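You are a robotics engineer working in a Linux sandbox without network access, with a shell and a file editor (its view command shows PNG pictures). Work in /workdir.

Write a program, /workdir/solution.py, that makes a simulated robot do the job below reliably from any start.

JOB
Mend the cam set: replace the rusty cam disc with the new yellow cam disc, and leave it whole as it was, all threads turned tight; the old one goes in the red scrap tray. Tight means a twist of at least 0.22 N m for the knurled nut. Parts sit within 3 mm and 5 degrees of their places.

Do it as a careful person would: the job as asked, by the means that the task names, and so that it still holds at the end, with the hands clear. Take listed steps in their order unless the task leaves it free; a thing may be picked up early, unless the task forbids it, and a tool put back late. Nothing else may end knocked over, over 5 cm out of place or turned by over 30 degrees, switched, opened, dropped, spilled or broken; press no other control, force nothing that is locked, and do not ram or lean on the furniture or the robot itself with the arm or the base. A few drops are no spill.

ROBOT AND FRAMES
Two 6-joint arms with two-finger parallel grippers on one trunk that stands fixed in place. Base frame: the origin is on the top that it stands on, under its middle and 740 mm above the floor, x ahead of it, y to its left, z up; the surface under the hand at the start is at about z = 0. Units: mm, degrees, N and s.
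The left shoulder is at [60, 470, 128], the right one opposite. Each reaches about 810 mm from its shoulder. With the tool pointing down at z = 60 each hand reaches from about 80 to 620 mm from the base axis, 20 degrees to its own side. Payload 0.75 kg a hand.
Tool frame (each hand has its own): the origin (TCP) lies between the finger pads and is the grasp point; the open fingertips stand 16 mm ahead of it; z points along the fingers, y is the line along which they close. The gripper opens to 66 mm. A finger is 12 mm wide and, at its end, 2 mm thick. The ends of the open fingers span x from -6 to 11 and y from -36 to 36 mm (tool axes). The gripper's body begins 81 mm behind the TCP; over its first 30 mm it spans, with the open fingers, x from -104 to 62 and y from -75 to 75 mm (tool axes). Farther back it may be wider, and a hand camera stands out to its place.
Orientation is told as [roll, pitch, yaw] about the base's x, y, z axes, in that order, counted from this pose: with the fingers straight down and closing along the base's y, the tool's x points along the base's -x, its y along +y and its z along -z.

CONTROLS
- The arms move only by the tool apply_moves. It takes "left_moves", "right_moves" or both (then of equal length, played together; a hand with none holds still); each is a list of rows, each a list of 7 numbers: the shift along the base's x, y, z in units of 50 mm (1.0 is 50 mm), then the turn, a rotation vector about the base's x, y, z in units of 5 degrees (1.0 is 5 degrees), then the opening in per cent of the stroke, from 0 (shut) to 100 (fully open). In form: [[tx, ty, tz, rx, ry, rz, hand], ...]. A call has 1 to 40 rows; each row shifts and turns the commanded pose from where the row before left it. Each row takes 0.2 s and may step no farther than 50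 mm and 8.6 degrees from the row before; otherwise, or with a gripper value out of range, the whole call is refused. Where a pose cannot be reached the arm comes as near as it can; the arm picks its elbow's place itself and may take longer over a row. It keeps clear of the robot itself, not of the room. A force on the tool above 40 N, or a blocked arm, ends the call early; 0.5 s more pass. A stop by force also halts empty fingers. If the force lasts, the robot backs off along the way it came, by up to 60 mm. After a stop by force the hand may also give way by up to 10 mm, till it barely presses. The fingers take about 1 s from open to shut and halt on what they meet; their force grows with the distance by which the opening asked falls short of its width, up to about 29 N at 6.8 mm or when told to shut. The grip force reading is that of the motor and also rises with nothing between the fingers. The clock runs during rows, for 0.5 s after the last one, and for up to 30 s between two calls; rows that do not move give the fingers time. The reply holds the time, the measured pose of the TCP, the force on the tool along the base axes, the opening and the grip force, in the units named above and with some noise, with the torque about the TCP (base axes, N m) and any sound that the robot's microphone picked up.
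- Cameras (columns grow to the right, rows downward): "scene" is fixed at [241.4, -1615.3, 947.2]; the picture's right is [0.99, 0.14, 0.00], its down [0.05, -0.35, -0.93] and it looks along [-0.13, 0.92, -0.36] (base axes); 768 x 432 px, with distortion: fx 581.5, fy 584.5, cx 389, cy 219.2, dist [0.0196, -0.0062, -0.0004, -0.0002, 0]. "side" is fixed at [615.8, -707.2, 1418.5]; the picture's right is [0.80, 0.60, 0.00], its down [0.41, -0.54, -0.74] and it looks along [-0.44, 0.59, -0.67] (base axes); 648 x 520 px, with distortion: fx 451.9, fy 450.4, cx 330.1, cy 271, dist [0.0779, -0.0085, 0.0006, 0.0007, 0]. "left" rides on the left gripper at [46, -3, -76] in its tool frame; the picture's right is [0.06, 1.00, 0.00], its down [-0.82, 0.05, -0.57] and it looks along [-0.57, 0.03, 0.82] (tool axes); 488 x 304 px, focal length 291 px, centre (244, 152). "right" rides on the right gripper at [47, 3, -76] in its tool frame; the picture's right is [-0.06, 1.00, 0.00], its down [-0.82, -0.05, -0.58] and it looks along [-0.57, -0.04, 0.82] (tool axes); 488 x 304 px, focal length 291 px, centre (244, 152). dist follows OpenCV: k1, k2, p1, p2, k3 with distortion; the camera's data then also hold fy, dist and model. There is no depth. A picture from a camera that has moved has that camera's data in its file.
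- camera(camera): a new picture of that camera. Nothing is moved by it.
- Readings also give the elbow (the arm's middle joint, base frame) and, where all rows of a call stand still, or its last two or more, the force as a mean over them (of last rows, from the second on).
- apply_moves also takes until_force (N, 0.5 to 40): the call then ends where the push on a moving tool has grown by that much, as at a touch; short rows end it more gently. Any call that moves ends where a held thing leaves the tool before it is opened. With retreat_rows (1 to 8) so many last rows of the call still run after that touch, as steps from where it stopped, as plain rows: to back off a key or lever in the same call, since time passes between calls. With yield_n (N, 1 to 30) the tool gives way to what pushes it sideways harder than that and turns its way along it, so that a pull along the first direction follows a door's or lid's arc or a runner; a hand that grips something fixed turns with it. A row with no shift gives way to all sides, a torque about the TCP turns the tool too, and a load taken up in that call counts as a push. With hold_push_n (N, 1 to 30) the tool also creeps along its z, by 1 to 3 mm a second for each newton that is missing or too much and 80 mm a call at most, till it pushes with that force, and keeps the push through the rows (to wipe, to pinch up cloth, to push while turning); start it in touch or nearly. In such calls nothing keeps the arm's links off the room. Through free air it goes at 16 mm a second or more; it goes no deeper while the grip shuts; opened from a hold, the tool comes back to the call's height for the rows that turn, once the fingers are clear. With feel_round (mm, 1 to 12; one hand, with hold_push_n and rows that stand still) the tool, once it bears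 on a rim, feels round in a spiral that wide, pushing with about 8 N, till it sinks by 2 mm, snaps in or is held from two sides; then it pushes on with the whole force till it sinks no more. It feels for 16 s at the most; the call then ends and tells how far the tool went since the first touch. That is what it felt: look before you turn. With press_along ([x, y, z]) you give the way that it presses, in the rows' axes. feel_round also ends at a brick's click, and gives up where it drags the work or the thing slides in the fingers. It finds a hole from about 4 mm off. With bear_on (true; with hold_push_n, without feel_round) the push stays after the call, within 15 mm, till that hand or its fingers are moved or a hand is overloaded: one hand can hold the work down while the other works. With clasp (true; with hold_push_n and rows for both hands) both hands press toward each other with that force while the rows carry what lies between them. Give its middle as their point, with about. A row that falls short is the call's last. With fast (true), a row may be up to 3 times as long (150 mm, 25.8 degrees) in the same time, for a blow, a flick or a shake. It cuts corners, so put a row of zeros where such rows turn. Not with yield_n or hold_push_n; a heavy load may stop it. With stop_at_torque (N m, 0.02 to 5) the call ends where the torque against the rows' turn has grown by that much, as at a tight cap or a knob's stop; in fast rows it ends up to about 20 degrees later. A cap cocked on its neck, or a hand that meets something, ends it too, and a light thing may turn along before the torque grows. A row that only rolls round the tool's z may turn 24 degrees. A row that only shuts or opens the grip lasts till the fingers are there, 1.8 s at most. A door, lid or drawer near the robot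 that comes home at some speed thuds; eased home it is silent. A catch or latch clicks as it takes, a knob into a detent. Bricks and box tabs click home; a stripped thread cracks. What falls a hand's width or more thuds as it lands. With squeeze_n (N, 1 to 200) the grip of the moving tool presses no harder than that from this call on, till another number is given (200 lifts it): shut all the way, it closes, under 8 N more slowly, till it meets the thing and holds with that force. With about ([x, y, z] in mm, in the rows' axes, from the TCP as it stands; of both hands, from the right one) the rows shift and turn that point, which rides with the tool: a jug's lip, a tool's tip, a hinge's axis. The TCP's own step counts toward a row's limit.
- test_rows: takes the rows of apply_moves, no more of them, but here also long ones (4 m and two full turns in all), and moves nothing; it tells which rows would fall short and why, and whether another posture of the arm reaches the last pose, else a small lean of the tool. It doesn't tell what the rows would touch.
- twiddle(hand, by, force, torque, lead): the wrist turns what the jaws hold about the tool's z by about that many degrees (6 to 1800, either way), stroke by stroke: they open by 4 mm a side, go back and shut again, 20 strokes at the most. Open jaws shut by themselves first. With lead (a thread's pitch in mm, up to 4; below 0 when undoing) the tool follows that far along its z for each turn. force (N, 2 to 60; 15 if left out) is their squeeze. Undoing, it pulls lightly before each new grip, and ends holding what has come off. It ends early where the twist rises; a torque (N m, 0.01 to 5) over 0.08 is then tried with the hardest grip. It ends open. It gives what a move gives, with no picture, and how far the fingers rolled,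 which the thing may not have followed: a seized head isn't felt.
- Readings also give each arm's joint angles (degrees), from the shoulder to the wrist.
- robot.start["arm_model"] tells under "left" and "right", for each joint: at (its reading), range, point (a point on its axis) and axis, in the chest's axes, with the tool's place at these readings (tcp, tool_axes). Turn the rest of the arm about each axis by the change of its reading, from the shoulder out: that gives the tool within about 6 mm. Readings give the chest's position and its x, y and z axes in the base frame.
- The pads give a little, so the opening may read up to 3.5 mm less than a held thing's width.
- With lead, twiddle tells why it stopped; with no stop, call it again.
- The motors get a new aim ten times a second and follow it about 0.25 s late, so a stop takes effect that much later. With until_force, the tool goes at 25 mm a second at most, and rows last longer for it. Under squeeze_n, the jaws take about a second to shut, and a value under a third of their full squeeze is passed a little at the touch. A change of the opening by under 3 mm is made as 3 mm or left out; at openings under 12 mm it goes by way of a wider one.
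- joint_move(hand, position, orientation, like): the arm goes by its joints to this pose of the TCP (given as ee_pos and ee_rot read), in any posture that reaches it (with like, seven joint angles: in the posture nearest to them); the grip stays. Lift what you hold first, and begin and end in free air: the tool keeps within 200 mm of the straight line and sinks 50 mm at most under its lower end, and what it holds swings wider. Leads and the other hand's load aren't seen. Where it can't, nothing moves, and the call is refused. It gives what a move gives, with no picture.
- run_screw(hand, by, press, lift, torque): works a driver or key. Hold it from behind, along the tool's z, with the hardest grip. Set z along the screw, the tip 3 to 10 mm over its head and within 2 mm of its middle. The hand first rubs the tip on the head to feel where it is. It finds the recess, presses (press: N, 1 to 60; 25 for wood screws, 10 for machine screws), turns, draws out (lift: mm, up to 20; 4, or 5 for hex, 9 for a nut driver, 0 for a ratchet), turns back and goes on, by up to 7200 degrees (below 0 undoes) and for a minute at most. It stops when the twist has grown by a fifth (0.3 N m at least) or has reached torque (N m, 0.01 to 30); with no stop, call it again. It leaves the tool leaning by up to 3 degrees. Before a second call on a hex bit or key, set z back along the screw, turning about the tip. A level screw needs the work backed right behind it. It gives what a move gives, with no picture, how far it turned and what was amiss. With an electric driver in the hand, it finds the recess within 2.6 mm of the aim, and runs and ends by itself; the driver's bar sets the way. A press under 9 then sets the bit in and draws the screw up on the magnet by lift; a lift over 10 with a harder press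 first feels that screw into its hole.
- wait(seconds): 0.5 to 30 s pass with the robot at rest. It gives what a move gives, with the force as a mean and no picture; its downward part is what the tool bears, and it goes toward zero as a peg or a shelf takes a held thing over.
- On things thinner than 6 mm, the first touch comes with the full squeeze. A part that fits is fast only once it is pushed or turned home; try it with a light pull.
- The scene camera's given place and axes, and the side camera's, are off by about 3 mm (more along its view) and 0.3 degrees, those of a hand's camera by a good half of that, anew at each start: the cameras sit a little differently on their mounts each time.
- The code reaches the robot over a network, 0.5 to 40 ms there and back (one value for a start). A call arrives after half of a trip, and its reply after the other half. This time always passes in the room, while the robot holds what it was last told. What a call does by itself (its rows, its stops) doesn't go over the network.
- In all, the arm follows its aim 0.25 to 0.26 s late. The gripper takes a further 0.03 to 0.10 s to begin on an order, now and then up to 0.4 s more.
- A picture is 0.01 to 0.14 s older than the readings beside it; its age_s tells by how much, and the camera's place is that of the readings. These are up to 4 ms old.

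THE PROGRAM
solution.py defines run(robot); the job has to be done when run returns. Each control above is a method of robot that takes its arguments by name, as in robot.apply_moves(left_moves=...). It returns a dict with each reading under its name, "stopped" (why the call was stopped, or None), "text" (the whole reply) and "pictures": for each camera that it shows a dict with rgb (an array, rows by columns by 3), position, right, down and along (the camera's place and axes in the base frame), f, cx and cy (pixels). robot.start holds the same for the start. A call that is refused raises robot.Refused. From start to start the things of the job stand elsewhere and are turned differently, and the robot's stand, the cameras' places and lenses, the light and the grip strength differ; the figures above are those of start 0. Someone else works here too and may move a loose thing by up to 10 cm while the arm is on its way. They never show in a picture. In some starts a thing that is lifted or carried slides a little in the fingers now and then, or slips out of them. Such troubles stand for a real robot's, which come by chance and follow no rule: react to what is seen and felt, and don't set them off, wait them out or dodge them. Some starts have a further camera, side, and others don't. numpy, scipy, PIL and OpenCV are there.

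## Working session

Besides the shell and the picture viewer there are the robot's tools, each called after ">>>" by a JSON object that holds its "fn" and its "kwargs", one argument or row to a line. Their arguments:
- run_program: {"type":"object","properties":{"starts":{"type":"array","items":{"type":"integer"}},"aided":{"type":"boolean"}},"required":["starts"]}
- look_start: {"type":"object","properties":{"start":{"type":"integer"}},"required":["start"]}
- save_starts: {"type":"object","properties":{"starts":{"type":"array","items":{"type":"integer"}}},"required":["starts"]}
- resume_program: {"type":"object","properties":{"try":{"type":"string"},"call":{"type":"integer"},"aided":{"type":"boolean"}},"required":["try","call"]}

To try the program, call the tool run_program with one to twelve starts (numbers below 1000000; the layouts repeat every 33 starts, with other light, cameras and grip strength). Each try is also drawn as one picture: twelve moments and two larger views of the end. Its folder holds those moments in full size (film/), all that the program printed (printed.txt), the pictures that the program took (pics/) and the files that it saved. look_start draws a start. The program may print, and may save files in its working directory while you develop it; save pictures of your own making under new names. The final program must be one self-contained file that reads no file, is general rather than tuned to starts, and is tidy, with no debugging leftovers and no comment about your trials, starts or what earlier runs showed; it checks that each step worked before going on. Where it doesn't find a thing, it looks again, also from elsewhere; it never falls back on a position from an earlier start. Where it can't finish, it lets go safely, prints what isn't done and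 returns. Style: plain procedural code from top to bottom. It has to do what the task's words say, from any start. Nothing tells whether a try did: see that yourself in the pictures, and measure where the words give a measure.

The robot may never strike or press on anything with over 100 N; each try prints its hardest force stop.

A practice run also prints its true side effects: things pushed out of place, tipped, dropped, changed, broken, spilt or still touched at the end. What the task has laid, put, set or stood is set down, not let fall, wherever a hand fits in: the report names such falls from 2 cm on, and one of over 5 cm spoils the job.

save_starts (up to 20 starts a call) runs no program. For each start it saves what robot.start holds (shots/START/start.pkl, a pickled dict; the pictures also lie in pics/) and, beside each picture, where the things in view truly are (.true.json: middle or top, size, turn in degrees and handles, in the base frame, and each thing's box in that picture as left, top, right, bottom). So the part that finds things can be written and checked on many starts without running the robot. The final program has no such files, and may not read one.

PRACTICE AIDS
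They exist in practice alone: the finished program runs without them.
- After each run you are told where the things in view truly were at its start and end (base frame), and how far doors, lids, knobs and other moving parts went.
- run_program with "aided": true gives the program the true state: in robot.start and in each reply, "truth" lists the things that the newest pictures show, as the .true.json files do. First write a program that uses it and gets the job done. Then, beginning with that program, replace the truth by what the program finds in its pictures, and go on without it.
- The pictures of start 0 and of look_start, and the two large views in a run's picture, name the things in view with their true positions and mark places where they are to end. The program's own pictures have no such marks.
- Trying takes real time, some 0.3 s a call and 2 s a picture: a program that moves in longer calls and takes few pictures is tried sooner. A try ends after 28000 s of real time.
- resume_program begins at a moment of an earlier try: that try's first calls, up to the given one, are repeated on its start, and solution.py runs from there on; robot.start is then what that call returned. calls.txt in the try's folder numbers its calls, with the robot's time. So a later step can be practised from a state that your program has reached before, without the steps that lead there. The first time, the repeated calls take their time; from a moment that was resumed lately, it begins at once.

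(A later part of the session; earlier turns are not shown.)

```bash
cd /workdir; python3 -c "
import json,pickle
for s in range(33):
    t=json.load(open(f'shots/{s}/pics/000_scene.true.json'))
    d=pickle.load(open(f'shots/{s}/start.pkl','rb'))
    print(s, list(d['pictures']), d['left_ee_pos'], d['right_ee_pos'], d['pictures']['scene']['position'], d['chest position'])
    for th in sorted(t['things'],key=lambda x:(x.get('centre') or x.get('top'))[2]):
        print('    ',th['name'],th.get('centre') or th.get('top'),th['size'],th['yaw'],'' if 'box' in th else 'nobox')
"
```

```text
0 ['scene', 'right', 'left', 'side'] [395.2, 469.6, 255.8] [285.8, -406.4, 263.5] [  241.4 -1615.3   947.2] [-0.1, 0.1, 128.1]
     yellow cam disc [171.0, -232.0, 4.0] [59.0, 51.0, 8.0] -44.0 
     scrap [110.0, 155.0, 4.0] [144.0, 114.0] 85.0 nobox
     blue cam disc [89.0, -119.0, 34.0] [55.0, 55.0, 8.0] 85.0 
     rusty cam disc [95.0, -108.0, 52.0] [59.0, 51.0, 8.0] 85.0 
     green cam disc [95.0, -114.0, 70.0] [66.0, 44.0, 8.0] 85.0 
     red cam disc [99.0, -112.0, 88.0] [60.0, 54.0, 8.0] 85.0 
     thrust collar [95.0, -114.0, 96.0] [38.0, 38.0, 8.0] 85.0 
     knurled nut [95.0, -114.0, 107.0] [34.0, 34.0, 14.0] 85.0 
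1 ['scene', 'right', 'left', 'side'] [300.4, 468.9, 323.7] [312.1, -407.1, 332.3] [-102.2   -6.   643.9] [-0.2, -0.0, 128.1]
     yellow cam disc [153.0, -249.0, 4.0] [59.0, 51.0, 8.0] 37.0 
     scrap [136.0, 155.0, 4.0] [144.0, 114.0] 91.0 nobox
     blue cam disc [144.0, -120.0, 34.0] [55.0, 55.0, 8.0] 91.0 
     cam spacer [150.0, -115.0, 43.0] [32.0, 32.0, 10.0] 91.0 nobox
     rusty cam disc [149.0, -108.0, 52.0] [59.0, 51.0, 8.0] 91.0 
     green cam disc [150.0, -115.0, 70.0] [66.0, 44.0, 8.0] 91.0 
     red cam disc [153.0, -112.0, 88.0] [60.0, 54.0, 8.0] 91.0 
     thrust collar [150.0, -115.0, 96.0] [38.0, 38.0, 8.0] 91.0 
     knurled nut [150.0, -115.0, 107.0] [34.0, 34.0, 14.0] 91.0 
2 ['scene', 'right', 'left', 'side'] [395.2, 467.6, 254.9] [410.1, -371.8, 262.1] [ 779.3 -580.3 1464.4] [-0.1, -0.0, 128.0]
     yellow cam disc [31.0, -139.0, 4.0] [59.0, 51.0, 8.0] 73.0 
     scrap [75.0, 201.0, 4.0] [144.0, 114.0] 97.0 nobox
     blue cam disc [112.0, -72.0, 34.0] [55.0, 55.0, 8.0] 97.0 
     rusty cam disc [116.0, -59.0, 52.0] [59.0, 51.0, 8.0] 97.0 
     green cam disc [117.0, -66.0, 70.0] [66.0, 44.0, 8.0] 97.0 
     red cam disc [120.0, -63.0, 88.0] [60.0, 54.0, 8.0] 97.0 
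     thrust collar [117.0, -66.0, 96.0] [38.0, 38.0, 8.0] 97.0 
     knurled nut [117.0, -66.0, 107.0] [34.0, 34.0, 14.0] 97.0 
3 ['scene', 'right', 'left', 'side'] [300.5, 469.4, 323.7] [313.2, -445.6, 346.0] [-376.  -875.5 1219. ] [0.1, 0.0, 128.1]
     yellow cam disc [93.0, -221.0, 4.0] [59.0, 51.0, 8.0] -172.0 
     scrap [86.0, 153.0, 4.0] [144.0, 114.0] 91.0 nobox
     blue cam disc [94.0, -122.0, 34.0] [55.0, 55.0, 8.0] 91.0 
     cam spacer [99.0, -117.0, 43.0] [32.0, 32.0, 10.0] 91.0 nobox
     rusty cam disc [99.0, -110.0, 52.0] [59.0, 51.0, 8.0] 91.0 
     green cam disc [99.0, -117.0, 70.0] [66.0, 44.0, 8.0] 91.0 
     cam spacer [99.0, -117.0, 79.0] [32.0, 32.0, 10.0] 91.0 nobox
     red cam disc [103.0, -114.0, 88.0] [60.0, 54.0, 8.0] 91.0 
     thrust collar [99.0, -117.0, 96.0] [38.0, 38.0, 8.0] 91.0 
     knurled nut [99.0, -117.0, 107.0] [34.0, 34.0, 14.0] 91.0 
4 ['scene', 'right', 'left', 'side'] [300.2, 469.9, 323.2] [273.0, -400.7, 365.6] [-1540.8   471.9  1498. ] [-0.2, 0.2, 128.0]
     yellow cam disc [112.0, -281.0, 4.0] [59.0, 51.0, 8.0] 40.0 
     scrap [89.0, 144.0, 4.0] [144.0, 114.0] 92.0 nobox
     blue cam disc [102.0, -131.0, 34.0] [55.0, 55.0, 8.0] 92.0 
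     cam spacer [107.0, -125.0, 43.0] [32.0, 32.0, 10.0] 92.0 nobox
     rusty cam disc [107.0, -119.0, 52.0] [59.0, 51.0, 8.0] 92.0 
     green cam disc [107.0, -125.0, 70.0] [66.0, 44.0, 8.0] 92.0 
     red cam disc [111.0, -122.0, 88.0] [60.0, 54.0, 8.0] 92.0 
     thrust collar [107.0, -125.0, 96.0] [38.0, 38.0, 8.0] 92.0 nobox
     knurled nut [107.0, -125.0, 107.0] [34.0, 34.0, 14.0] 92.0 
5 ['scene', 'right', 'left', 'side'] [285.8, 40.0, 259.9] [338.6, -243.9, 262.2] [ 1570.5 -1364.2   824. ] [-0.1, 0.1, 127.9]
     yellow cam disc [160.0, -192.0, 4.0] [59.0, 51.0, 8.0] 148.0 
     scrap [116.0, 220.0, 4.0] [144.0, 114.0] 89.0 nobox
     red scrap tray [116.0, 220.0, 15.0] [150.0, 120.0, 30.0] 89.0 
     blue cam disc [117.0, -55.0, 34.0] [55.0, 55.0, 8.0] 89.0 
     rusty cam disc [123.0, -43.0, 52.0] [59.0, 51.0, 8.0] 89.0 
     green cam disc [122.0, -50.0, 70.0] [66.0, 44.0, 8.0] 89.0 
     red cam disc [127.0, -47.0, 88.0] [60.0, 54.0, 8.0] 89.0 
     thrust collar [122.0, -50.0, 96.0] [38.0, 38.0, 8.0] 89.0 
     knurled nut [122.0, -50.0, 107.0] [34.0, 34.0, 14.0] 89.0 
6 ['scene', 'right', 'left', 'side'] [300.0, 470.1, 323.3] [287.1, -305.0, 353.0] [-617.  -903.7 1418.8] [-0.1, -0.1, 127.8]
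     yellow cam disc [125.0, -220.0, 4.0] [59.0, 51.0, 8.0] -92.0 
     scrap [124.0, 170.0, 4.0] [144.0, 114.0] 84.0 nobox
     blue cam disc [99.0, -104.0, 34.0] [55.0, 55.0, 8.0] 84.0 
     rusty cam disc [106.0, -93.0, 52.0] [59.0, 51.0, 8.0] 84.0 
     green cam disc [105.0, -99.0, 70.0] [66.0, 44.0, 8.0] 84.0 
     red cam disc [110.0, -97.0, 88.0] [60.0, 54.0, 8.0] 84.0 
     thrust collar [105.0, -99.0, 96.0] [38.0, 38.0, 8.0] 84.0 
     knurled nut [105.0, -99.0, 107.0] [34.0, 34.0, 14.0] 84.0 
7 ['scene', 'right', 'left', 'side'] [300.0, 470.5, 313.0] [357.8, -392.8, 319.4] [ 419.7 -863.   555.5] [-0.0, -0.1, 128.0]
     yellow cam disc [9.0, -267.0, 4.0] [59.0, 51.0, 8.0] 123.0 
     scrap [105.0, 162.0, 4.0] [144.0, 114.0] 86.0 nobox
     blue cam disc [91.0, -113.0, 34.0] [55.0, 55.0, 8.0] 86.0 
     cam spacer [97.0, -108.0, 43.0] [32.0, 32.0, 10.0] 86.0 
     rusty cam disc [98.0, -102.0, 52.0] [59.0, 51.0, 8.0] 86.0 
     green cam disc [97.0, -108.0, 70.0] [66.0, 44.0, 8.0] 86.0 
     red cam disc [101.0, -106.0, 88.0] [60.0, 54.0, 8.0] 86.0 
     thrust collar [97.0, -108.0, 96.0] [38.0, 38.0, 8.0] 86.0 
     knurled nut [97.0, -108.0, 107.0] [34.0, 34.0, 14.0] 86.0 
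8 ['scene', 'right', 'left', 'side'] [396.1, 468.2, 284.6] [321.1, -409.2, 291.1] [ -27.3  420.1 1224.2] [0.0, -0.1, 128.0]
     yellow cam disc [265.0, -26.0, 4.0] [59.0, 51.0, 8.0] -166.0 
     scrap [388.0, -351.0, 4.0] [144.0, 114.0] -45.0 nobox
     red scrap tray [388.0, -351.0, 15.0] [150.0, 120.0, 30.0] -45.0 
     blue cam disc [192.0, -157.0, 34.0] [55.0, 55.0, 8.0] -45.0 
     cam spacer [191.0, -165.0, 43.0] [32.0, 32.0, 10.0] -45.0 nobox
     rusty cam disc [196.0, -170.0, 52.0] [59.0, 51.0, 8.0] -45.0 
     green cam disc [191.0, -165.0, 70.0] [66.0, 44.0, 8.0] -45.0 
     cam spacer [191.0, -165.0, 79.0] [32.0, 32.0, 10.0] -45.0 nobox
     red cam disc [191.0, -170.0, 88.0] [60.0, 54.0, 8.0] -45.0 
     thrust collar [191.0, -165.0, 96.0] [38.0, 38.0, 8.0] -46.0 
     knurled nut [191.0, -165.0, 107.0] [34.0, 34.0, 14.0] -45.0 
9 ['scene', 'right', 'left', 'side'] [396.0, 469.2, 290.2] [386.8, -443.2, 297.8] [-104.3   -4.8  642.1] [0.0, -0.1, 128.1]
     yellow cam disc [2.0, -267.0, 4.0] [59.0, 51.0, 8.0] 169.0 
     scrap [75.0, 158.0, 4.0] [144.0, 114.0] 86.0 nobox
     blue cam disc [61.0, -117.0, 34.0] [55.0, 55.0, 8.0] 86.0 
     cam spacer [67.0, -112.0, 43.0] [32.0, 32.0, 10.0] 86.0 nobox
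     rusty cam disc [68.0, -105.0, 52.0] [59.0, 51.0, 8.0] 86.0 
     cam spacer [67.0, -112.0, 61.0] [32.0, 32.0, 10.0] 86.0 nobox
     green cam disc [67.0, -112.0, 70.0] [66.0, 44.0, 8.0] 86.0 
     red cam disc [71.0, -109.0, 88.0] [60.0, 54.0, 8.0] 86.0 
     thrust collar [67.0, -112.0, 96.0] [38.0, 38.0, 8.0] 86.0 
     knurled nut [67.0, -112.0, 107.0] [34.0, 34.0, 14.0] 86.0 
10 ['scene', 'right', 'left', 'side'] [281.4, 64.9, 286.0] [309.7, -168.8, 261.2] [-650.7 1553.  1498.6] [0.0, 0.2, 128.1]
     yellow cam disc [195.0, 5.0, 4.0] [59.0, 51.0, 8.0] 136.0 
     scrap [72.0, 188.0, 4.0] [144.0, 114.0] 94.0 nobox
     red scrap tray [72.0, 188.0, 15.0] [150.0, 120.0, 30.0] 94.0 
     blue cam disc [94.0, -87.0, 34.0] [55.0, 55.0, 8.0] 94.0 
     rusty cam disc [99.0, -75.0, 52.0] [59.0, 51.0, 8.0] 94.0 
     green cam disc [99.0, -81.0, 70.0] [66.0, 44.0, 8.0] 94.0 
     red cam disc [103.0, -78.0, 88.0] [60.0, 54.0, 8.0] 94.0 
     thrust collar [99.0, -81.0, 96.0] [38.0, 38.0, 8.0] 94.0 nobox
     knurled nut [99.0, -81.0, 107.0] [34.0, 34.0, 14.0] 94.0 
11 ['scene', 'right', 'left', 'side'] [300.0, 470.7, 310.2] [361.4, -399.9, 315.9] [ 401.3 -959.8 1361.4] [-0.1, 0.1, 128.0]
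     yellow cam disc [193.0, -252.0, 4.0] [59.0, 51.0, 8.0] 51.0 
     scrap [85.0, 171.0, 4.0] [144.0, 114.0] 92.0 nobox
     blue cam disc [98.0, -105.0, 34.0] [55.0, 55.0, 8.0] 92.0 
     rusty cam disc [103.0, -93.0, 52.0] [59.0, 51.0, 8.0] 92.0 nobox
     green cam disc [104.0, -99.0, 70.0] [66.0, 44.0, 8.0] 92.0 
     red cam disc [107.0, -96.0, 88.0] [60.0, 54.0, 8.0] 92.0 
     thrust collar [104.0, -99.0, 96.0] [38.0, 38.0, 8.0] 92.0 
     knurled nut [104.0, -99.0, 107.0] [34.0, 34.0, 14.0] 92.0 
12 ['scene', 'right', 'left', 'side'] [328.3, 130.9, 261.4] [298.3, -189.2, 261.6] [-1542.1   853.9  1214.9] [-0.0, 0.1, 127.9]
     yellow cam disc [461.0, -14.0, 4.0] [59.0, 51.0, 8.0] 160.0 
     scrap [146.0, 114.0, 4.0] [144.0, 114.0] 136.0 nobox
     red scrap tray [146.0, 114.0, 15.0] [150.0, 120.0, 30.0] 136.0 
     blue cam disc [348.0, -73.0, 34.0] [55.0, 55.0, 8.0] 136.0 
     rusty cam disc [344.0, -60.0, 52.0] [59.0, 51.0, 8.0] 136.0 
     green cam disc [348.0, -65.0, 70.0] [66.0, 44.0, 8.0] 136.0 
     red cam disc [349.0, -60.0, 88.0] [60.0, 54.0, 8.0] 136.0 
     thrust collar [348.0, -65.0, 96.0] [38.0, 38.0, 8.0] 136.0 nobox
     knurled nut [348.0, -65.0, 107.0] [34.0, 34.0, 14.0] 136.0 
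     leaflet [223.0, -229.0, 133.0] [420.0, 193.0, 265.0] 136.0 
13 ['scene', 'right', 'left', 'side'] [297.8, 190.6, 262.3] [279.5, -68.9, 296.1] [  825.1 -1384.    626.9] [0.1, 0.0, 128.0]
     yellow cam disc [206.0, -116.0, 4.0] [59.0, 51.0, 8.0] -47.0 
     scrap [303.0, 222.0, 4.0] [144.0, 114.0] 52.0 nobox
     red scrap tray [303.0, 222.0, 15.0] [150.0, 120.0, 30.0] 52.0 
     blue cam disc [136.0, 2.0, 34.0] [55.0, 55.0, 8.0] 52.0 
     cam spacer [144.0, 3.0, 43.0] [32.0, 32.0, 10.0] 52.0 
     rusty cam disc [148.0, 8.0, 52.0] [59.0, 51.0, 8.0] 52.0 
     cam spacer [144.0, 3.0, 61.0] [32.0, 32.0, 10.0] 52.0 
     green cam disc [144.0, 3.0, 70.0] [66.0, 44.0, 8.0] 52.0 
     red cam disc [149.0, 3.0, 88.0] [60.0, 54.0, 8.0] 52.0 
     thrust collar [144.0, 3.0, 96.0] [38.0, 38.0, 8.0] 52.0 
     knurled nut [144.0, 3.0, 107.0] [34.0, 34.0, 14.0] 52.0 
14 ['scene', 'right', 'left', 'side'] [320.0, 149.8, 261.1] [311.8, -165.9, 290.5] [-105.9   10.8  641.6] [-0.2, -0.1, 128.1]
     yellow cam disc [14.0, -116.0, 4.0] [59.0, 51.0, 8.0] -154.0 
     scrap [83.0, 235.0, 4.0] [144.0, 114.0] 93.0 nobox
     red scrap tray [83.0, 235.0, 15.0] [150.0, 120.0, 30.0] 93.0 
     blue cam disc [103.0, -40.0, 34.0] [55.0, 55.0, 8.0] 93.0 
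     rusty cam disc [107.0, -28.0, 52.0] [59.0, 51.0, 8.0] 93.0 
     green cam disc [108.0, -34.0, 70.0] [66.0, 44.0, 8.0] 93.0 
     red cam disc [112.0, -31.0, 88.0] [60.0, 54.0, 8.0] 93.0 
     thrust collar [108.0, -34.0, 96.0] [38.0, 38.0, 8.0] 93.0 
     knurled nut [108.0, -34.0, 107.0] [34.0, 34.0, 14.0] 93.0 
15 ['scene', 'right', 'left', 'side'] [300.1, 471.3, 323.6] [292.1, -409.6, 338.9] [ 1045.4 -1313.4   617.2] [0.1, -0.2, 127.9]
     yellow cam disc [16.0, -172.0, 4.0] [59.0, 51.0, 8.0] 6.0 
     scrap [133.0, 149.0, 4.0] [144.0, 114.0] 84.0 nobox
     blue cam disc [106.0, -125.0, 34.0] [55.0, 55.0, 8.0] 84.0 
     cam spacer [112.0, -121.0, 43.0] [32.0, 32.0, 10.0] 84.0 
     rusty cam disc [113.0, -114.0, 52.0] [59.0, 51.0, 8.0] 84.0 
     cam spacer [112.0, -121.0, 61.0] [32.0, 32.0, 10.0] 84.0 
     green cam disc [112.0, -121.0, 70.0] [66.0, 44.0, 8.0] 84.0 
     red cam disc [117.0, -118.0, 88.0] [60.0, 54.0, 8.0] 84.0 
     thrust collar [112.0, -121.0, 96.0] [38.0, 38.0, 8.0] 84.0 
     knurled nut [112.0, -121.0, 107.0] [34.0, 34.0, 14.0] 84.0 
16 ['scene', 'right', 'left', 'side'] [300.1, 471.0, 323.3] [272.1, -318.8, 365.0] [  12.5 2101.5 1072.9] [-0.1, 0.1, 127.9]
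     yellow cam disc [166.0, -253.0, 4.0] [59.0, 51.0, 8.0] -1.0 
     scrap [103.0, 199.0, 4.0] [144.0, 114.0] 85.0 nobox
     blue cam disc [84.0, -76.0, 34.0] [55.0, 55.0, 8.0] 85.0 
     rusty cam disc [91.0, -64.0, 52.0] [59.0, 51.0, 8.0] 85.0 
     green cam disc [90.0, -71.0, 70.0] [66.0, 44.0, 8.0] 85.0 
     red cam disc [94.0, -68.0, 88.0] [60.0, 54.0, 8.0] 85.0 
     thrust collar [90.0, -71.0, 96.0] [38.0, 38.0, 8.0] 85.0 nobox
     knurled nut [90.0, -71.0, 107.0] [34.0, 34.0, 14.0] 85.0 
17 ['scene', 'right', 'left', 'side'] [394.6, 469.2, 255.3] [335.9, -475.5, 262.6] [-689.1 1842.4 1243.5] [-0.2, 0.1, 127.9]
     yellow cam disc [143.0, -257.0, 4.0] [59.0, 51.0, 8.0] -56.0 
     scrap [81.0, 188.0, 4.0] [144.0, 114.0] 94.0 nobox
     blue cam disc [103.0, -87.0, 34.0] [55.0, 55.0, 8.0] 94.0 
     rusty cam disc [107.0, -74.0, 52.0] [59.0, 51.0, 8.0] 94.0 
     green cam disc [108.0, -81.0, 70.0] [66.0, 44.0, 8.0] 94.0 
     red cam disc [112.0, -78.0, 88.0] [60.0, 54.0, 8.0] 94.0 
     thrust collar [108.0, -81.0, 96.0] [38.0, 38.0, 8.0] 94.0 nobox
     knurled nut [108.0, -81.0, 107.0] [34.0, 34.0, 14.0] 94.0 
18 ['scene', 'right', 'left', 'side'] [300.0, 468.8, 323.6] [231.9, -348.7, 386.3] [-913.8 2184.7 1379.7] [-0.0, -0.1, 127.9]
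     yellow cam disc [198.0, -267.0, 4.0] [59.0, 51.0, 8.0] -93.0 nobox
     scrap [103.0, 171.0, 4.0] [144.0, 114.0] 88.0 nobox
     blue cam disc [98.0, -105.0, 34.0] [55.0, 55.0, 8.0] 88.0 
     rusty cam disc [104.0, -93.0, 52.0] [59.0, 51.0, 8.0] 88.0 
     green cam disc [103.0, -100.0, 70.0] [66.0, 44.0, 8.0] 88.0 
     red cam disc [107.0, -97.0, 88.0] [60.0, 54.0, 8.0] 88.0 
     knurled nut [103.0, -100.0, 107.0] [34.0, 34.0, 14.0] 88.0 
19 ['scene', 'right', 'left', 'side'] [311.5, 166.7, 261.4] [326.4, -132.5, 260.7] [1198.1 1803.2 1204.6] [0.0, -0.3, 128.1]
     yellow cam disc [196.0, -217.0, 4.0] [59.0, 51.0, 8.0] -109.0 
     scrap [312.0, 213.0, 4.0] [144.0, 114.0] 50.0 nobox
     red scrap tray [312.0, 213.0, 15.0] [150.0, 120.0, 30.0] 50.0 
     blue cam disc [137.0, 0.0, 34.0] [55.0, 55.0, 8.0] 50.0 
     rusty cam disc [149.0, 5.0, 52.0] [59.0, 51.0, 8.0] 50.0 
     green cam disc [145.0, 0.0, 70.0] [66.0, 44.0, 8.0] 50.0 
     red cam disc [150.0, 0.0, 88.0] [60.0, 54.0, 8.0] 50.0 
     thrust collar [145.0, 0.0, 96.0] [38.0, 38.0, 8.0] 50.0 nobox
     knurled nut [145.0, 0.0, 107.0] [34.0, 34.0, 14.0] 50.0 
20 ['scene', 'right', 'left', 'side'] [305.3, 178.5, 293.5] [334.6, -108.9, 260.8] [1222.9 1572.  1439.8] [-0.0, -0.2, 128.0]
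     yellow cam disc [184.0, -89.0, 4.0] [59.0, 51.0, 8.0] -118.0 
     scrap [466.0, 202.0, 4.0] [144.0, 114.0] 49.0 nobox
     red scrap tray [466.0, 202.0, 15.0] [150.0, 120.0, 30.0] 49.0 
     blue cam disc [290.0, -10.0, 34.0] [55.0, 55.0, 8.0] 49.0 
     cam spacer [297.0, -9.0, 43.0] [32.0, 32.0, 10.0] 49.0 nobox
     rusty cam disc [302.0, -5.0, 52.0] [59.0, 51.0, 8.0] 49.0 
     cam spacer [297.0, -9.0, 61.0] [32.0, 32.0, 10.0] 49.0 nobox
     green cam disc [297.0, -9.0, 70.0] [66.0, 44.0, 8.0] 49.0 
     red cam disc [302.0, -10.0, 88.0] [60.0, 54.0, 8.0] 49.0 
     thrust collar [297.0, -9.0, 96.0] [38.0, 38.0, 8.0] 49.0 nobox
     knurled nut [297.0, -9.0, 107.0] [34.0, 34.0, 14.0] 49.0 
     leaflet [175.0, 229.0, 133.0] [420.0, 193.0, 265.0] 46.0 
21 ['scene', 'right', 'left', 'side'] [311.8, 168.1, 261.5] [318.6, -151.2, 261.4] [-280.8 -620.6  524.9] [-0.1, 0.1, 128.0]
     yellow cam disc [52.0, -100.0, 4.0] [59.0, 51.0, 8.0] -110.0 
     scrap [328.0, 179.0, 4.0] [144.0, 114.0] 43.0 nobox
     red scrap tray [328.0, 179.0, 15.0] [150.0, 120.0, 30.0] 43.0 
     blue cam disc [131.0, -13.0, 34.0] [55.0, 55.0, 8.0] 43.0 
     cam spacer [138.0, -13.0, 43.0] [32.0, 32.0, 10.0] 43.0 
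     rusty cam disc [143.0, -9.0, 52.0] [59.0, 51.0, 8.0] 43.0 
     green cam disc [138.0, -13.0, 70.0] [66.0, 44.0, 8.0] 43.0 
     red cam disc [143.0, -14.0, 88.0] [60.0, 54.0, 8.0] 43.0 
     thrust collar [138.0, -13.0, 96.0] [38.0, 38.0, 8.0] 43.0 
     knurled nut [138.0, -13.0, 107.0] [34.0, 34.0, 14.0] 43.0 
22 ['scene', 'right', 'left', 'side'] [284.3, 49.2, 259.9] [350.1, -364.0, 297.3] [ -448.2 -1302.1   860.6] [0.0, -0.2, 128.0]
     yellow cam disc [128.0, -179.0, 4.0] [59.0, 51.0, 8.0] -144.0 
     scrap [146.0, 199.0, 4.0] [144.0, 114.0] 85.0 nobox
     red scrap tray [146.0, 199.0, 15.0] [150.0, 120.0, 30.0] 85.0 
     blue cam disc [125.0, -75.0, 34.0] [55.0, 55.0, 8.0] 85.0 
     rusty cam disc [131.0, -64.0, 52.0] [59.0, 51.0, 8.0] 85.0 
     green cam disc [131.0, -71.0, 70.0] [66.0, 44.0, 8.0] 85.0 
     red cam disc [135.0, -68.0, 88.0] [60.0, 54.0, 8.0] 85.0 
     thrust collar [131.0, -71.0, 96.0] [38.0, 38.0, 8.0] 85.0 
     knurled nut [131.0, -71.0, 107.0] [34.0, 34.0, 14.0] 85.0 
23 ['scene', 'right', 'left', 'side'] [396.3, 471.6, 290.1] [391.2, -441.4, 296.0] [-510.9 -214.4  697.3] [-0.1, 0.1, 127.9]
     yellow cam disc [144.0, -53.0, 4.0] [59.0, 51.0, 8.0] -118.0 
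     scrap [373.0, -359.0, 4.0] [144.0, 114.0] -49.0 nobox
     red scrap tray [373.0, -359.0, 15.0] [150.0, 120.0, 30.0] -49.0 
     blue cam disc [189.0, -154.0, 34.0] [55.0, 55.0, 8.0] -49.0 
     rusty cam disc [193.0, -166.0, 52.0] [59.0, 51.0, 8.0] -49.0 
     green cam disc [189.0, -161.0, 70.0] [66.0, 44.0, 8.0] -49.0 
     red cam disc [188.0, -166.0, 88.0] [60.0, 54.0, 8.0] -49.0 
     thrust collar [189.0, -161.0, 96.0] [38.0, 38.0, 8.0] -49.0 
     knurled nut [189.0, -161.0, 107.0] [34.0, 34.0, 14.0] -49.0 
     leaflet [407.0, -56.0, 133.0] [420.0, 193.0, 265.0] -42.0 
24 ['scene', 'right', 'left', 'side'] [327.6, 131.9, 261.1] [321.6, -143.0, 261.0] [1347.6 1515.2 1300.2] [-0.1, -0.0, 127.9]
     yellow cam disc [157.0, -150.0, 4.0] [59.0, 51.0, 8.0] -54.0 
     scrap [338.0, 160.0, 4.0] [144.0, 114.0] 38.0 nobox
     red scrap tray [338.0, 160.0, 15.0] [150.0, 120.0, 30.0] 38.0 
     blue cam disc [124.0, -13.0, 34.0] [55.0, 55.0, 8.0] 38.0 
     rusty cam disc [137.0, -10.0, 52.0] [59.0, 51.0, 8.0] 38.0 
     green cam disc [132.0, -14.0, 70.0] [66.0, 44.0, 8.0] 38.0 
     red cam disc [136.0, -16.0, 88.0] [60.0, 54.0, 8.0] 38.0 
     thrust collar [132.0, -14.0, 96.0] [38.0, 38.0, 8.0] 38.0 nobox
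     knurled nut [132.0, -14.0, 107.0] [34.0, 34.0, 14.0] 38.0 
25 ['scene', 'right', 'left', 'side'] [331.1, 255.9, 282.4] [283.5, -44.8, 260.3] [-76.6  -8.7 675.7] [0.0, -0.0, 128.1]
     yellow cam disc [322.0, -38.0, 4.0] [59.0, 51.0, 8.0] -76.0 
     scrap [528.0, 283.0, 4.0] [144.0, 114.0] 46.0 nobox
     red scrap tray [528.0, 283.0, 15.0] [150.0, 120.0, 30.0] 46.0 
     blue cam disc [338.0, 84.0, 34.0] [55.0, 55.0, 8.0] 46.0 
     rusty cam disc [350.0, 88.0, 52.0] [59.0, 51.0, 8.0] 46.0 
     green cam disc [346.0, 84.0, 70.0] [66.0, 44.0, 8.0] 46.0 
     red cam disc [351.0, 83.0, 88.0] [60.0, 54.0, 8.0] 46.0 
     thrust collar [346.0, 84.0, 96.0] [38.0, 38.0, 8.0] 46.0 
     knurled nut [346.0, 84.0, 107.0] [34.0, 34.0, 14.0] 46.0 
     leaflet [179.0, 228.0, 133.0] [420.0, 193.0, 265.0] 40.0 
26 ['scene', 'right', 'left', 'side'] [284.1, 48.3, 260.5] [297.8, -189.7, 261.5] [1387.2  -50.  1606.9] [0.2, -0.1, 128.1]
     yellow cam disc [459.0, -50.0, 4.0] [59.0, 51.0, 8.0] -115.0 
     scrap [142.0, 67.0, 4.0] [144.0, 114.0] 137.0 nobox
     red scrap tray [142.0, 67.0, 15.0] [150.0, 120.0, 30.0] 137.0 
     blue cam disc [347.0, -117.0, 34.0] [55.0, 55.0, 8.0] 137.0 
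     rusty cam disc [342.0, -105.0, 52.0] [59.0, 51.0, 8.0] 137.0 
     green cam disc [347.0, -109.0, 70.0] [66.0, 44.0, 8.0] 137.0 
     red cam disc [348.0, -104.0, 88.0] [60.0, 54.0, 8.0] 137.0 
     thrust collar [347.0, -109.0, 96.0] [38.0, 38.0, 8.0] 137.0 
     knurled nut [347.0, -109.0, 107.0] [34.0, 34.0, 14.0] 137.0 
     leaflet [217.0, -281.0, 133.0] [420.0, 193.0, 265.0] 145.0 
27 ['scene', 'right', 'left', 'side'] [325.0, 138.7, 261.2] [271.1, -95.5, 286.6] [ 1856.4 -2311.6  1510.4] [0.1, -0.0, 127.9]
     yellow cam disc [470.0, 64.0, 4.0] [59.0, 51.0, 8.0] 108.0 
     scrap [310.0, -197.0, 4.0] [144.0, 114.0] -94.0 nobox
     red scrap tray [310.0, -197.0, 15.0] [150.0, 120.0, 30.0] -94.0 
     blue cam disc [326.0, 78.0, 34.0] [55.0, 55.0, 8.0] -94.0 
     rusty cam disc [319.0, 66.0, 52.0] [59.0, 51.0, 8.0] -94.0 
     green cam disc [320.0, 73.0, 70.0] [66.0, 44.0, 8.0] -94.0 
     red cam disc [316.0, 70.0, 88.0] [60.0, 54.0, 8.0] -94.0 
     thrust collar [320.0, 73.0, 96.0] [38.0, 38.0, 8.0] -94.0 nobox
     knurled nut [320.0, 73.0, 107.0] [34.0, 34.0, 14.0] -94.0 
     leaflet [684.0, 49.0, 133.0] [420.0, 193.0, 265.0] -94.0 
28 ['scene', 'right', 'left', 'side'] [345.0, 77.5, 259.7] [312.8, -162.2, 261.6] [959.1 272.5 604.2] [-0.2, 0.1, 127.9]
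     yellow cam disc [397.0, -146.0, 4.0] [59.0, 51.0, 8.0] 28.0 
     scrap [133.0, 129.0, 4.0] [144.0, 114.0] 136.0 nobox
     red scrap tray [133.0, 129.0, 15.0] [150.0, 120.0, 30.0] 136.0 
     blue cam disc [336.0, -58.0, 34.0] [55.0, 55.0, 8.0] 136.0 
     cam spacer [336.0, -50.0, 43.0] [32.0, 32.0, 10.0] 136.0 
     rusty cam disc [331.0, -45.0, 52.0] [59.0, 51.0, 8.0] 136.0 
     cam spacer [336.0, -50.0, 61.0] [32.0, 32.0, 10.0] 136.0 
     green cam disc [336.0, -50.0, 70.0] [66.0, 44.0, 8.0] 136.0 
     red cam disc [336.0, -45.0, 88.0] [60.0, 54.0, 8.0] 136.0 
     thrust collar [336.0, -50.0, 96.0] [38.0, 38.0, 8.0] 136.0 
     knurled nut [336.0, -50.0, 107.0] [34.0, 34.0, 14.0] 136.0 
     leaflet [245.0, -337.0, 133.0] [420.0, 193.0, 265.0] 151.0 
29 ['scene', 'right', 'left', 'side'] [311.9, 166.9, 261.5] [319.2, -150.2, 261.3] [1062.6  477.6 1209.4] [-0.2, 0.1, 128.1]
     yellow cam disc [346.0, 98.0, 4.0] [59.0, 51.0, 8.0] -133.0 
     scrap [73.0, 115.0, 4.0] [144.0, 114.0] 139.0 nobox
     red scrap tray [73.0, 115.0, 15.0] [150.0, 120.0, 30.0] 139.0 
     blue cam disc [285.0, -61.0, 34.0] [55.0, 55.0, 8.0] 139.0 
     cam spacer [284.0, -53.0, 43.0] [32.0, 32.0, 10.0] 139.0 nobox
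     rusty cam disc [279.0, -49.0, 52.0] [59.0, 51.0, 8.0] 139.0 
     cam spacer [284.0, -53.0, 61.0] [32.0, 32.0, 10.0] 139.0 nobox
     green cam disc [284.0, -53.0, 70.0] [66.0, 44.0, 8.0] 139.0 
     red cam disc [285.0, -48.0, 88.0] [60.0, 54.0, 8.0] 139.0 
     thrust collar [284.0, -53.0, 96.0] [38.0, 38.0, 8.0] 139.0 
     knurled nut [284.0, -53.0, 107.0] [34.0, 34.0, 14.0] 139.0 
     leaflet [163.0, -277.0, 133.0] [420.0, 193.0, 265.0] 154.0 
30 ['scene', 'right', 'left', 'side'] [333.6, 116.6, 260.9] [300.0, -186.4, 261.8] [-1409.7  -531.9  1514.6] [-0.1, -0.0, 127.9]
     yellow cam disc [432.0, -87.0, 4.0] [59.0, 51.0, 8.0] -53.0 
     scrap [116.0, 126.0, 4.0] [144.0, 114.0] 136.0 nobox
     red scrap tray [116.0, 126.0, 15.0] [150.0, 120.0, 30.0] 136.0 
     blue cam disc [316.0, -63.0, 34.0] [55.0, 55.0, 8.0] 136.0 
     rusty cam disc [311.0, -51.0, 52.0] [59.0, 51.0, 8.0] 136.0 
     green cam disc [316.0, -55.0, 70.0] [66.0, 44.0, 8.0] 136.0 
     red cam disc [317.0, -50.0, 88.0] [60.0, 54.0, 8.0] 136.0 
     thrust collar [316.0, -55.0, 96.0] [38.0, 38.0, 8.0] 136.0 nobox
     knurled nut [316.0, -55.0, 107.0] [34.0, 34.0, 14.0] 136.0 
     leaflet [163.0, -237.0, 133.0] [420.0, 193.0, 265.0] 137.0 
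31 ['scene', 'right', 'left', 'side'] [339.0, 97.6, 260.4] [328.3, -126.5, 260.7] [-410.8 -766.1 1056.4] [-0.1, 0.1, 128.1]
     yellow cam disc [120.0, -222.0, 4.0] [59.0, 51.0, 8.0] 170.0 
     scrap [121.0, 253.0, 4.0] [144.0, 114.0] 88.0 nobox
     red scrap tray [121.0, 253.0, 15.0] [150.0, 120.0, 30.0] 88.0 
     blue cam disc [115.0, -22.0, 34.0] [55.0, 55.0, 8.0] 88.0 
     cam spacer [121.0, -17.0, 43.0] [32.0, 32.0, 10.0] 88.0 nobox
     rusty cam disc [121.0, -11.0, 52.0] [59.0, 51.0, 8.0] 88.0 
     cam spacer [121.0, -17.0, 61.0] [32.0, 32.0, 10.0] 88.0 nobox
     green cam disc [121.0, -17.0, 70.0] [66.0, 44.0, 8.0] 88.0 
     cam spacer [121.0, -17.0, 79.0] [32.0, 32.0, 10.0] 88.0 nobox
     red cam disc [125.0, -14.0, 88.0] [60.0, 54.0, 8.0] 88.0 
     thrust collar [121.0, -17.0, 96.0] [38.0, 38.0, 8.0] 88.0 
     knurled nut [121.0, -17.0, 107.0] [34.0, 34.0, 14.0] 88.0 
32 ['scene', 'right', 'left', 'side'] [299.9, 469.3, 323.2] [338.0, -386.5, 333.0] [  58.2 1554.1 1553.8] [0.0, -0.0, 128.0]
     yellow cam disc [0.0, -233.0, 4.0] [59.0, 51.0, 8.0] 105.0 
     scrap [120.0, 173.0, 4.0] [144.0, 114.0] 88.0 nobox
     blue cam disc [115.0, -102.0, 34.0] [55.0, 55.0, 8.0] 88.0 nobox
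     cam spacer [121.0, -97.0, 43.0] [32.0, 32.0, 10.0] 88.0 nobox
     rusty cam disc [121.0, -90.0, 52.0] [59.0, 51.0, 8.0] 88.0 
     green cam disc [121.0, -97.0, 70.0] [66.0, 44.0, 8.0] 88.0 
     red cam disc [125.0, -94.0, 88.0] [60.0, 54.0, 8.0] 88.0 
     thrust collar [121.0, -97.0, 96.0] [38.0, 38.0, 8.0] 88.0 nobox
     knurled nut [121.0, -97.0, 107.0] [34.0, 34.0, 14.0] 88.0 
```

```bash
cd /workdir; mkdir -p tmp; python3 -c "
import cv2,numpy as np
a=cv2.imread('shots/0/pics/000_scene.png')[200:400,230:470]
b=cv2.imread('shots/0/pics/000_side.png')[270:470,160:400]
cv2.imwrite('tmp/a.png',cv2.resize(np.hstack([a,b]),None,fx=4,fy=4,interpolation=cv2.INTER_CUBIC))
"
```

```text
(no output)
```

View /workdir/tmp/a.png

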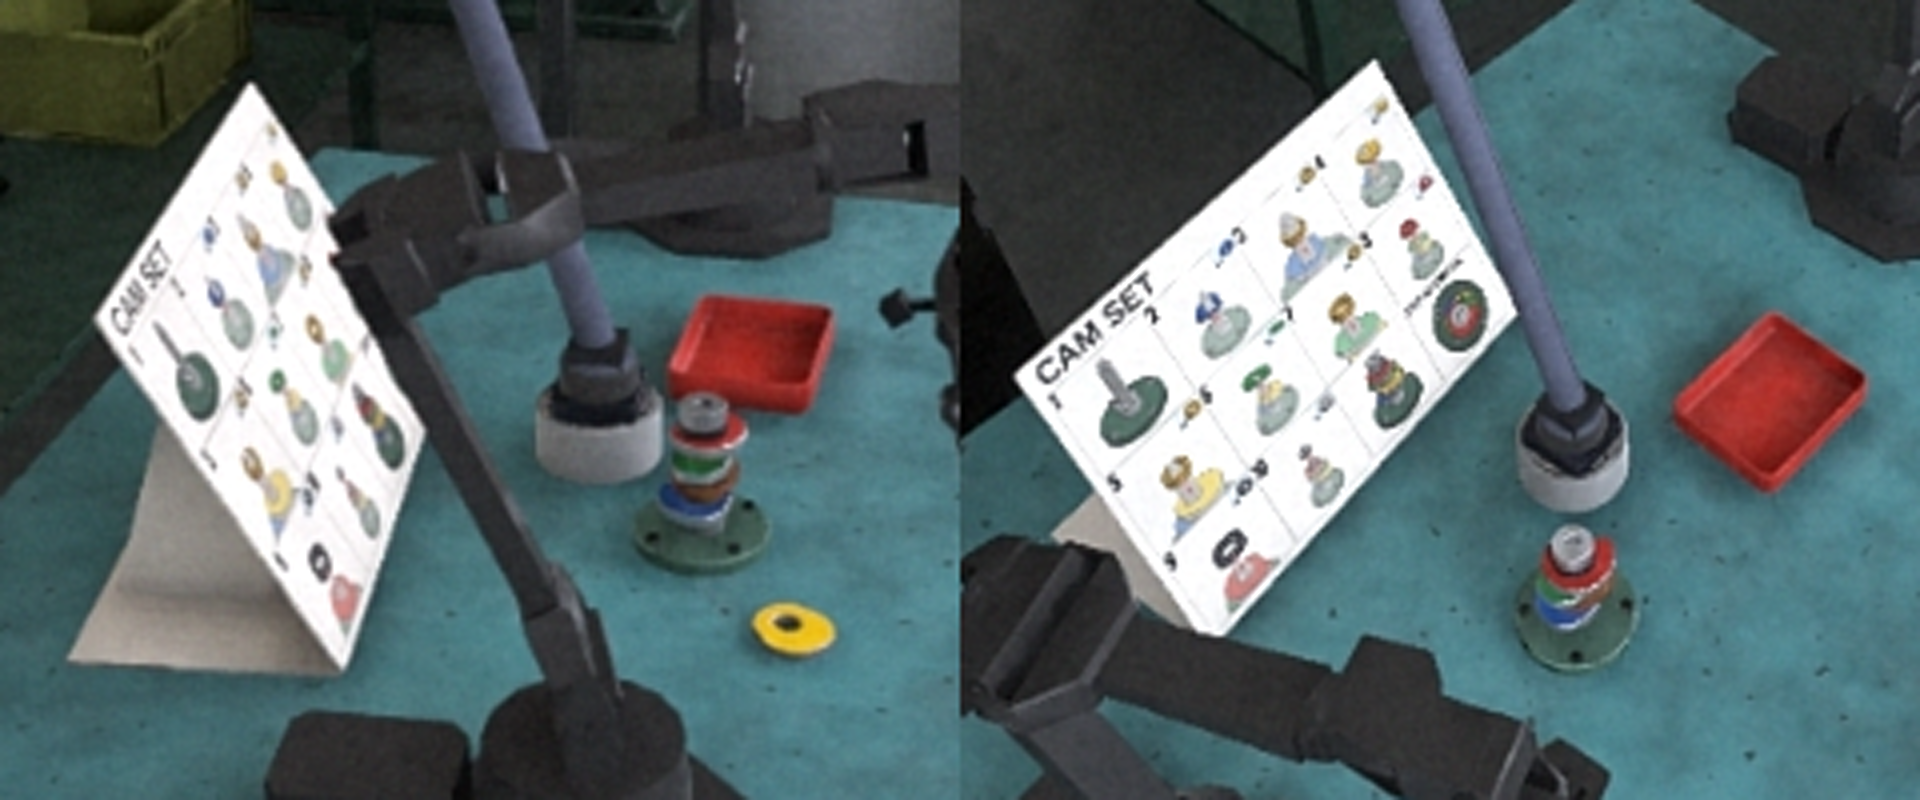

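```bash
cd /workdir; cat > tmp/mont.py <<'E'
import cv2,numpy as np,sys
def mont(files,cols,w,out,labels=None):
    ims=[]
    for i,f in enumerate(files):
        a=cv2.imread(f) if isinstance(f,str) else f.copy()
        a=cv2.resize(a,(w,int(a.shape[0]*w/a.shape[1])),interpolation=cv2.INTER_AREA if w<a.shape[1] else cv2.INTER_CUBIC)
        cv2.putText(a,str(labels[i]) if labels else str(i),(3,16),0,0.55,(0,255,255),2)
        ims.append(a)
    h=max(a.shape[0] for a in ims)
    ims=[np.pad(a,((0,h-a.shape[0]),(0,0),(0,0))) for a in ims]
    while len(ims)%cols: ims.append(np.zeros_like(ims[0]))
    cv2.imwrite(out,np.vstack([np.hstack(ims[i:i+cols]) for i in range(0,len(ims),cols)]))
E
python3 -c "
import sys; sys.path.insert(0,'tmp')
from mont import *
for k,r in enumerate([range(1,13),range(13,25),range(25,33)]):
    mont([f'shots/{s}/pics/000_scene.png' for s in r],3,660,f'tmp/m{k}.png',list(r))
"
```

```text
(no output)
```

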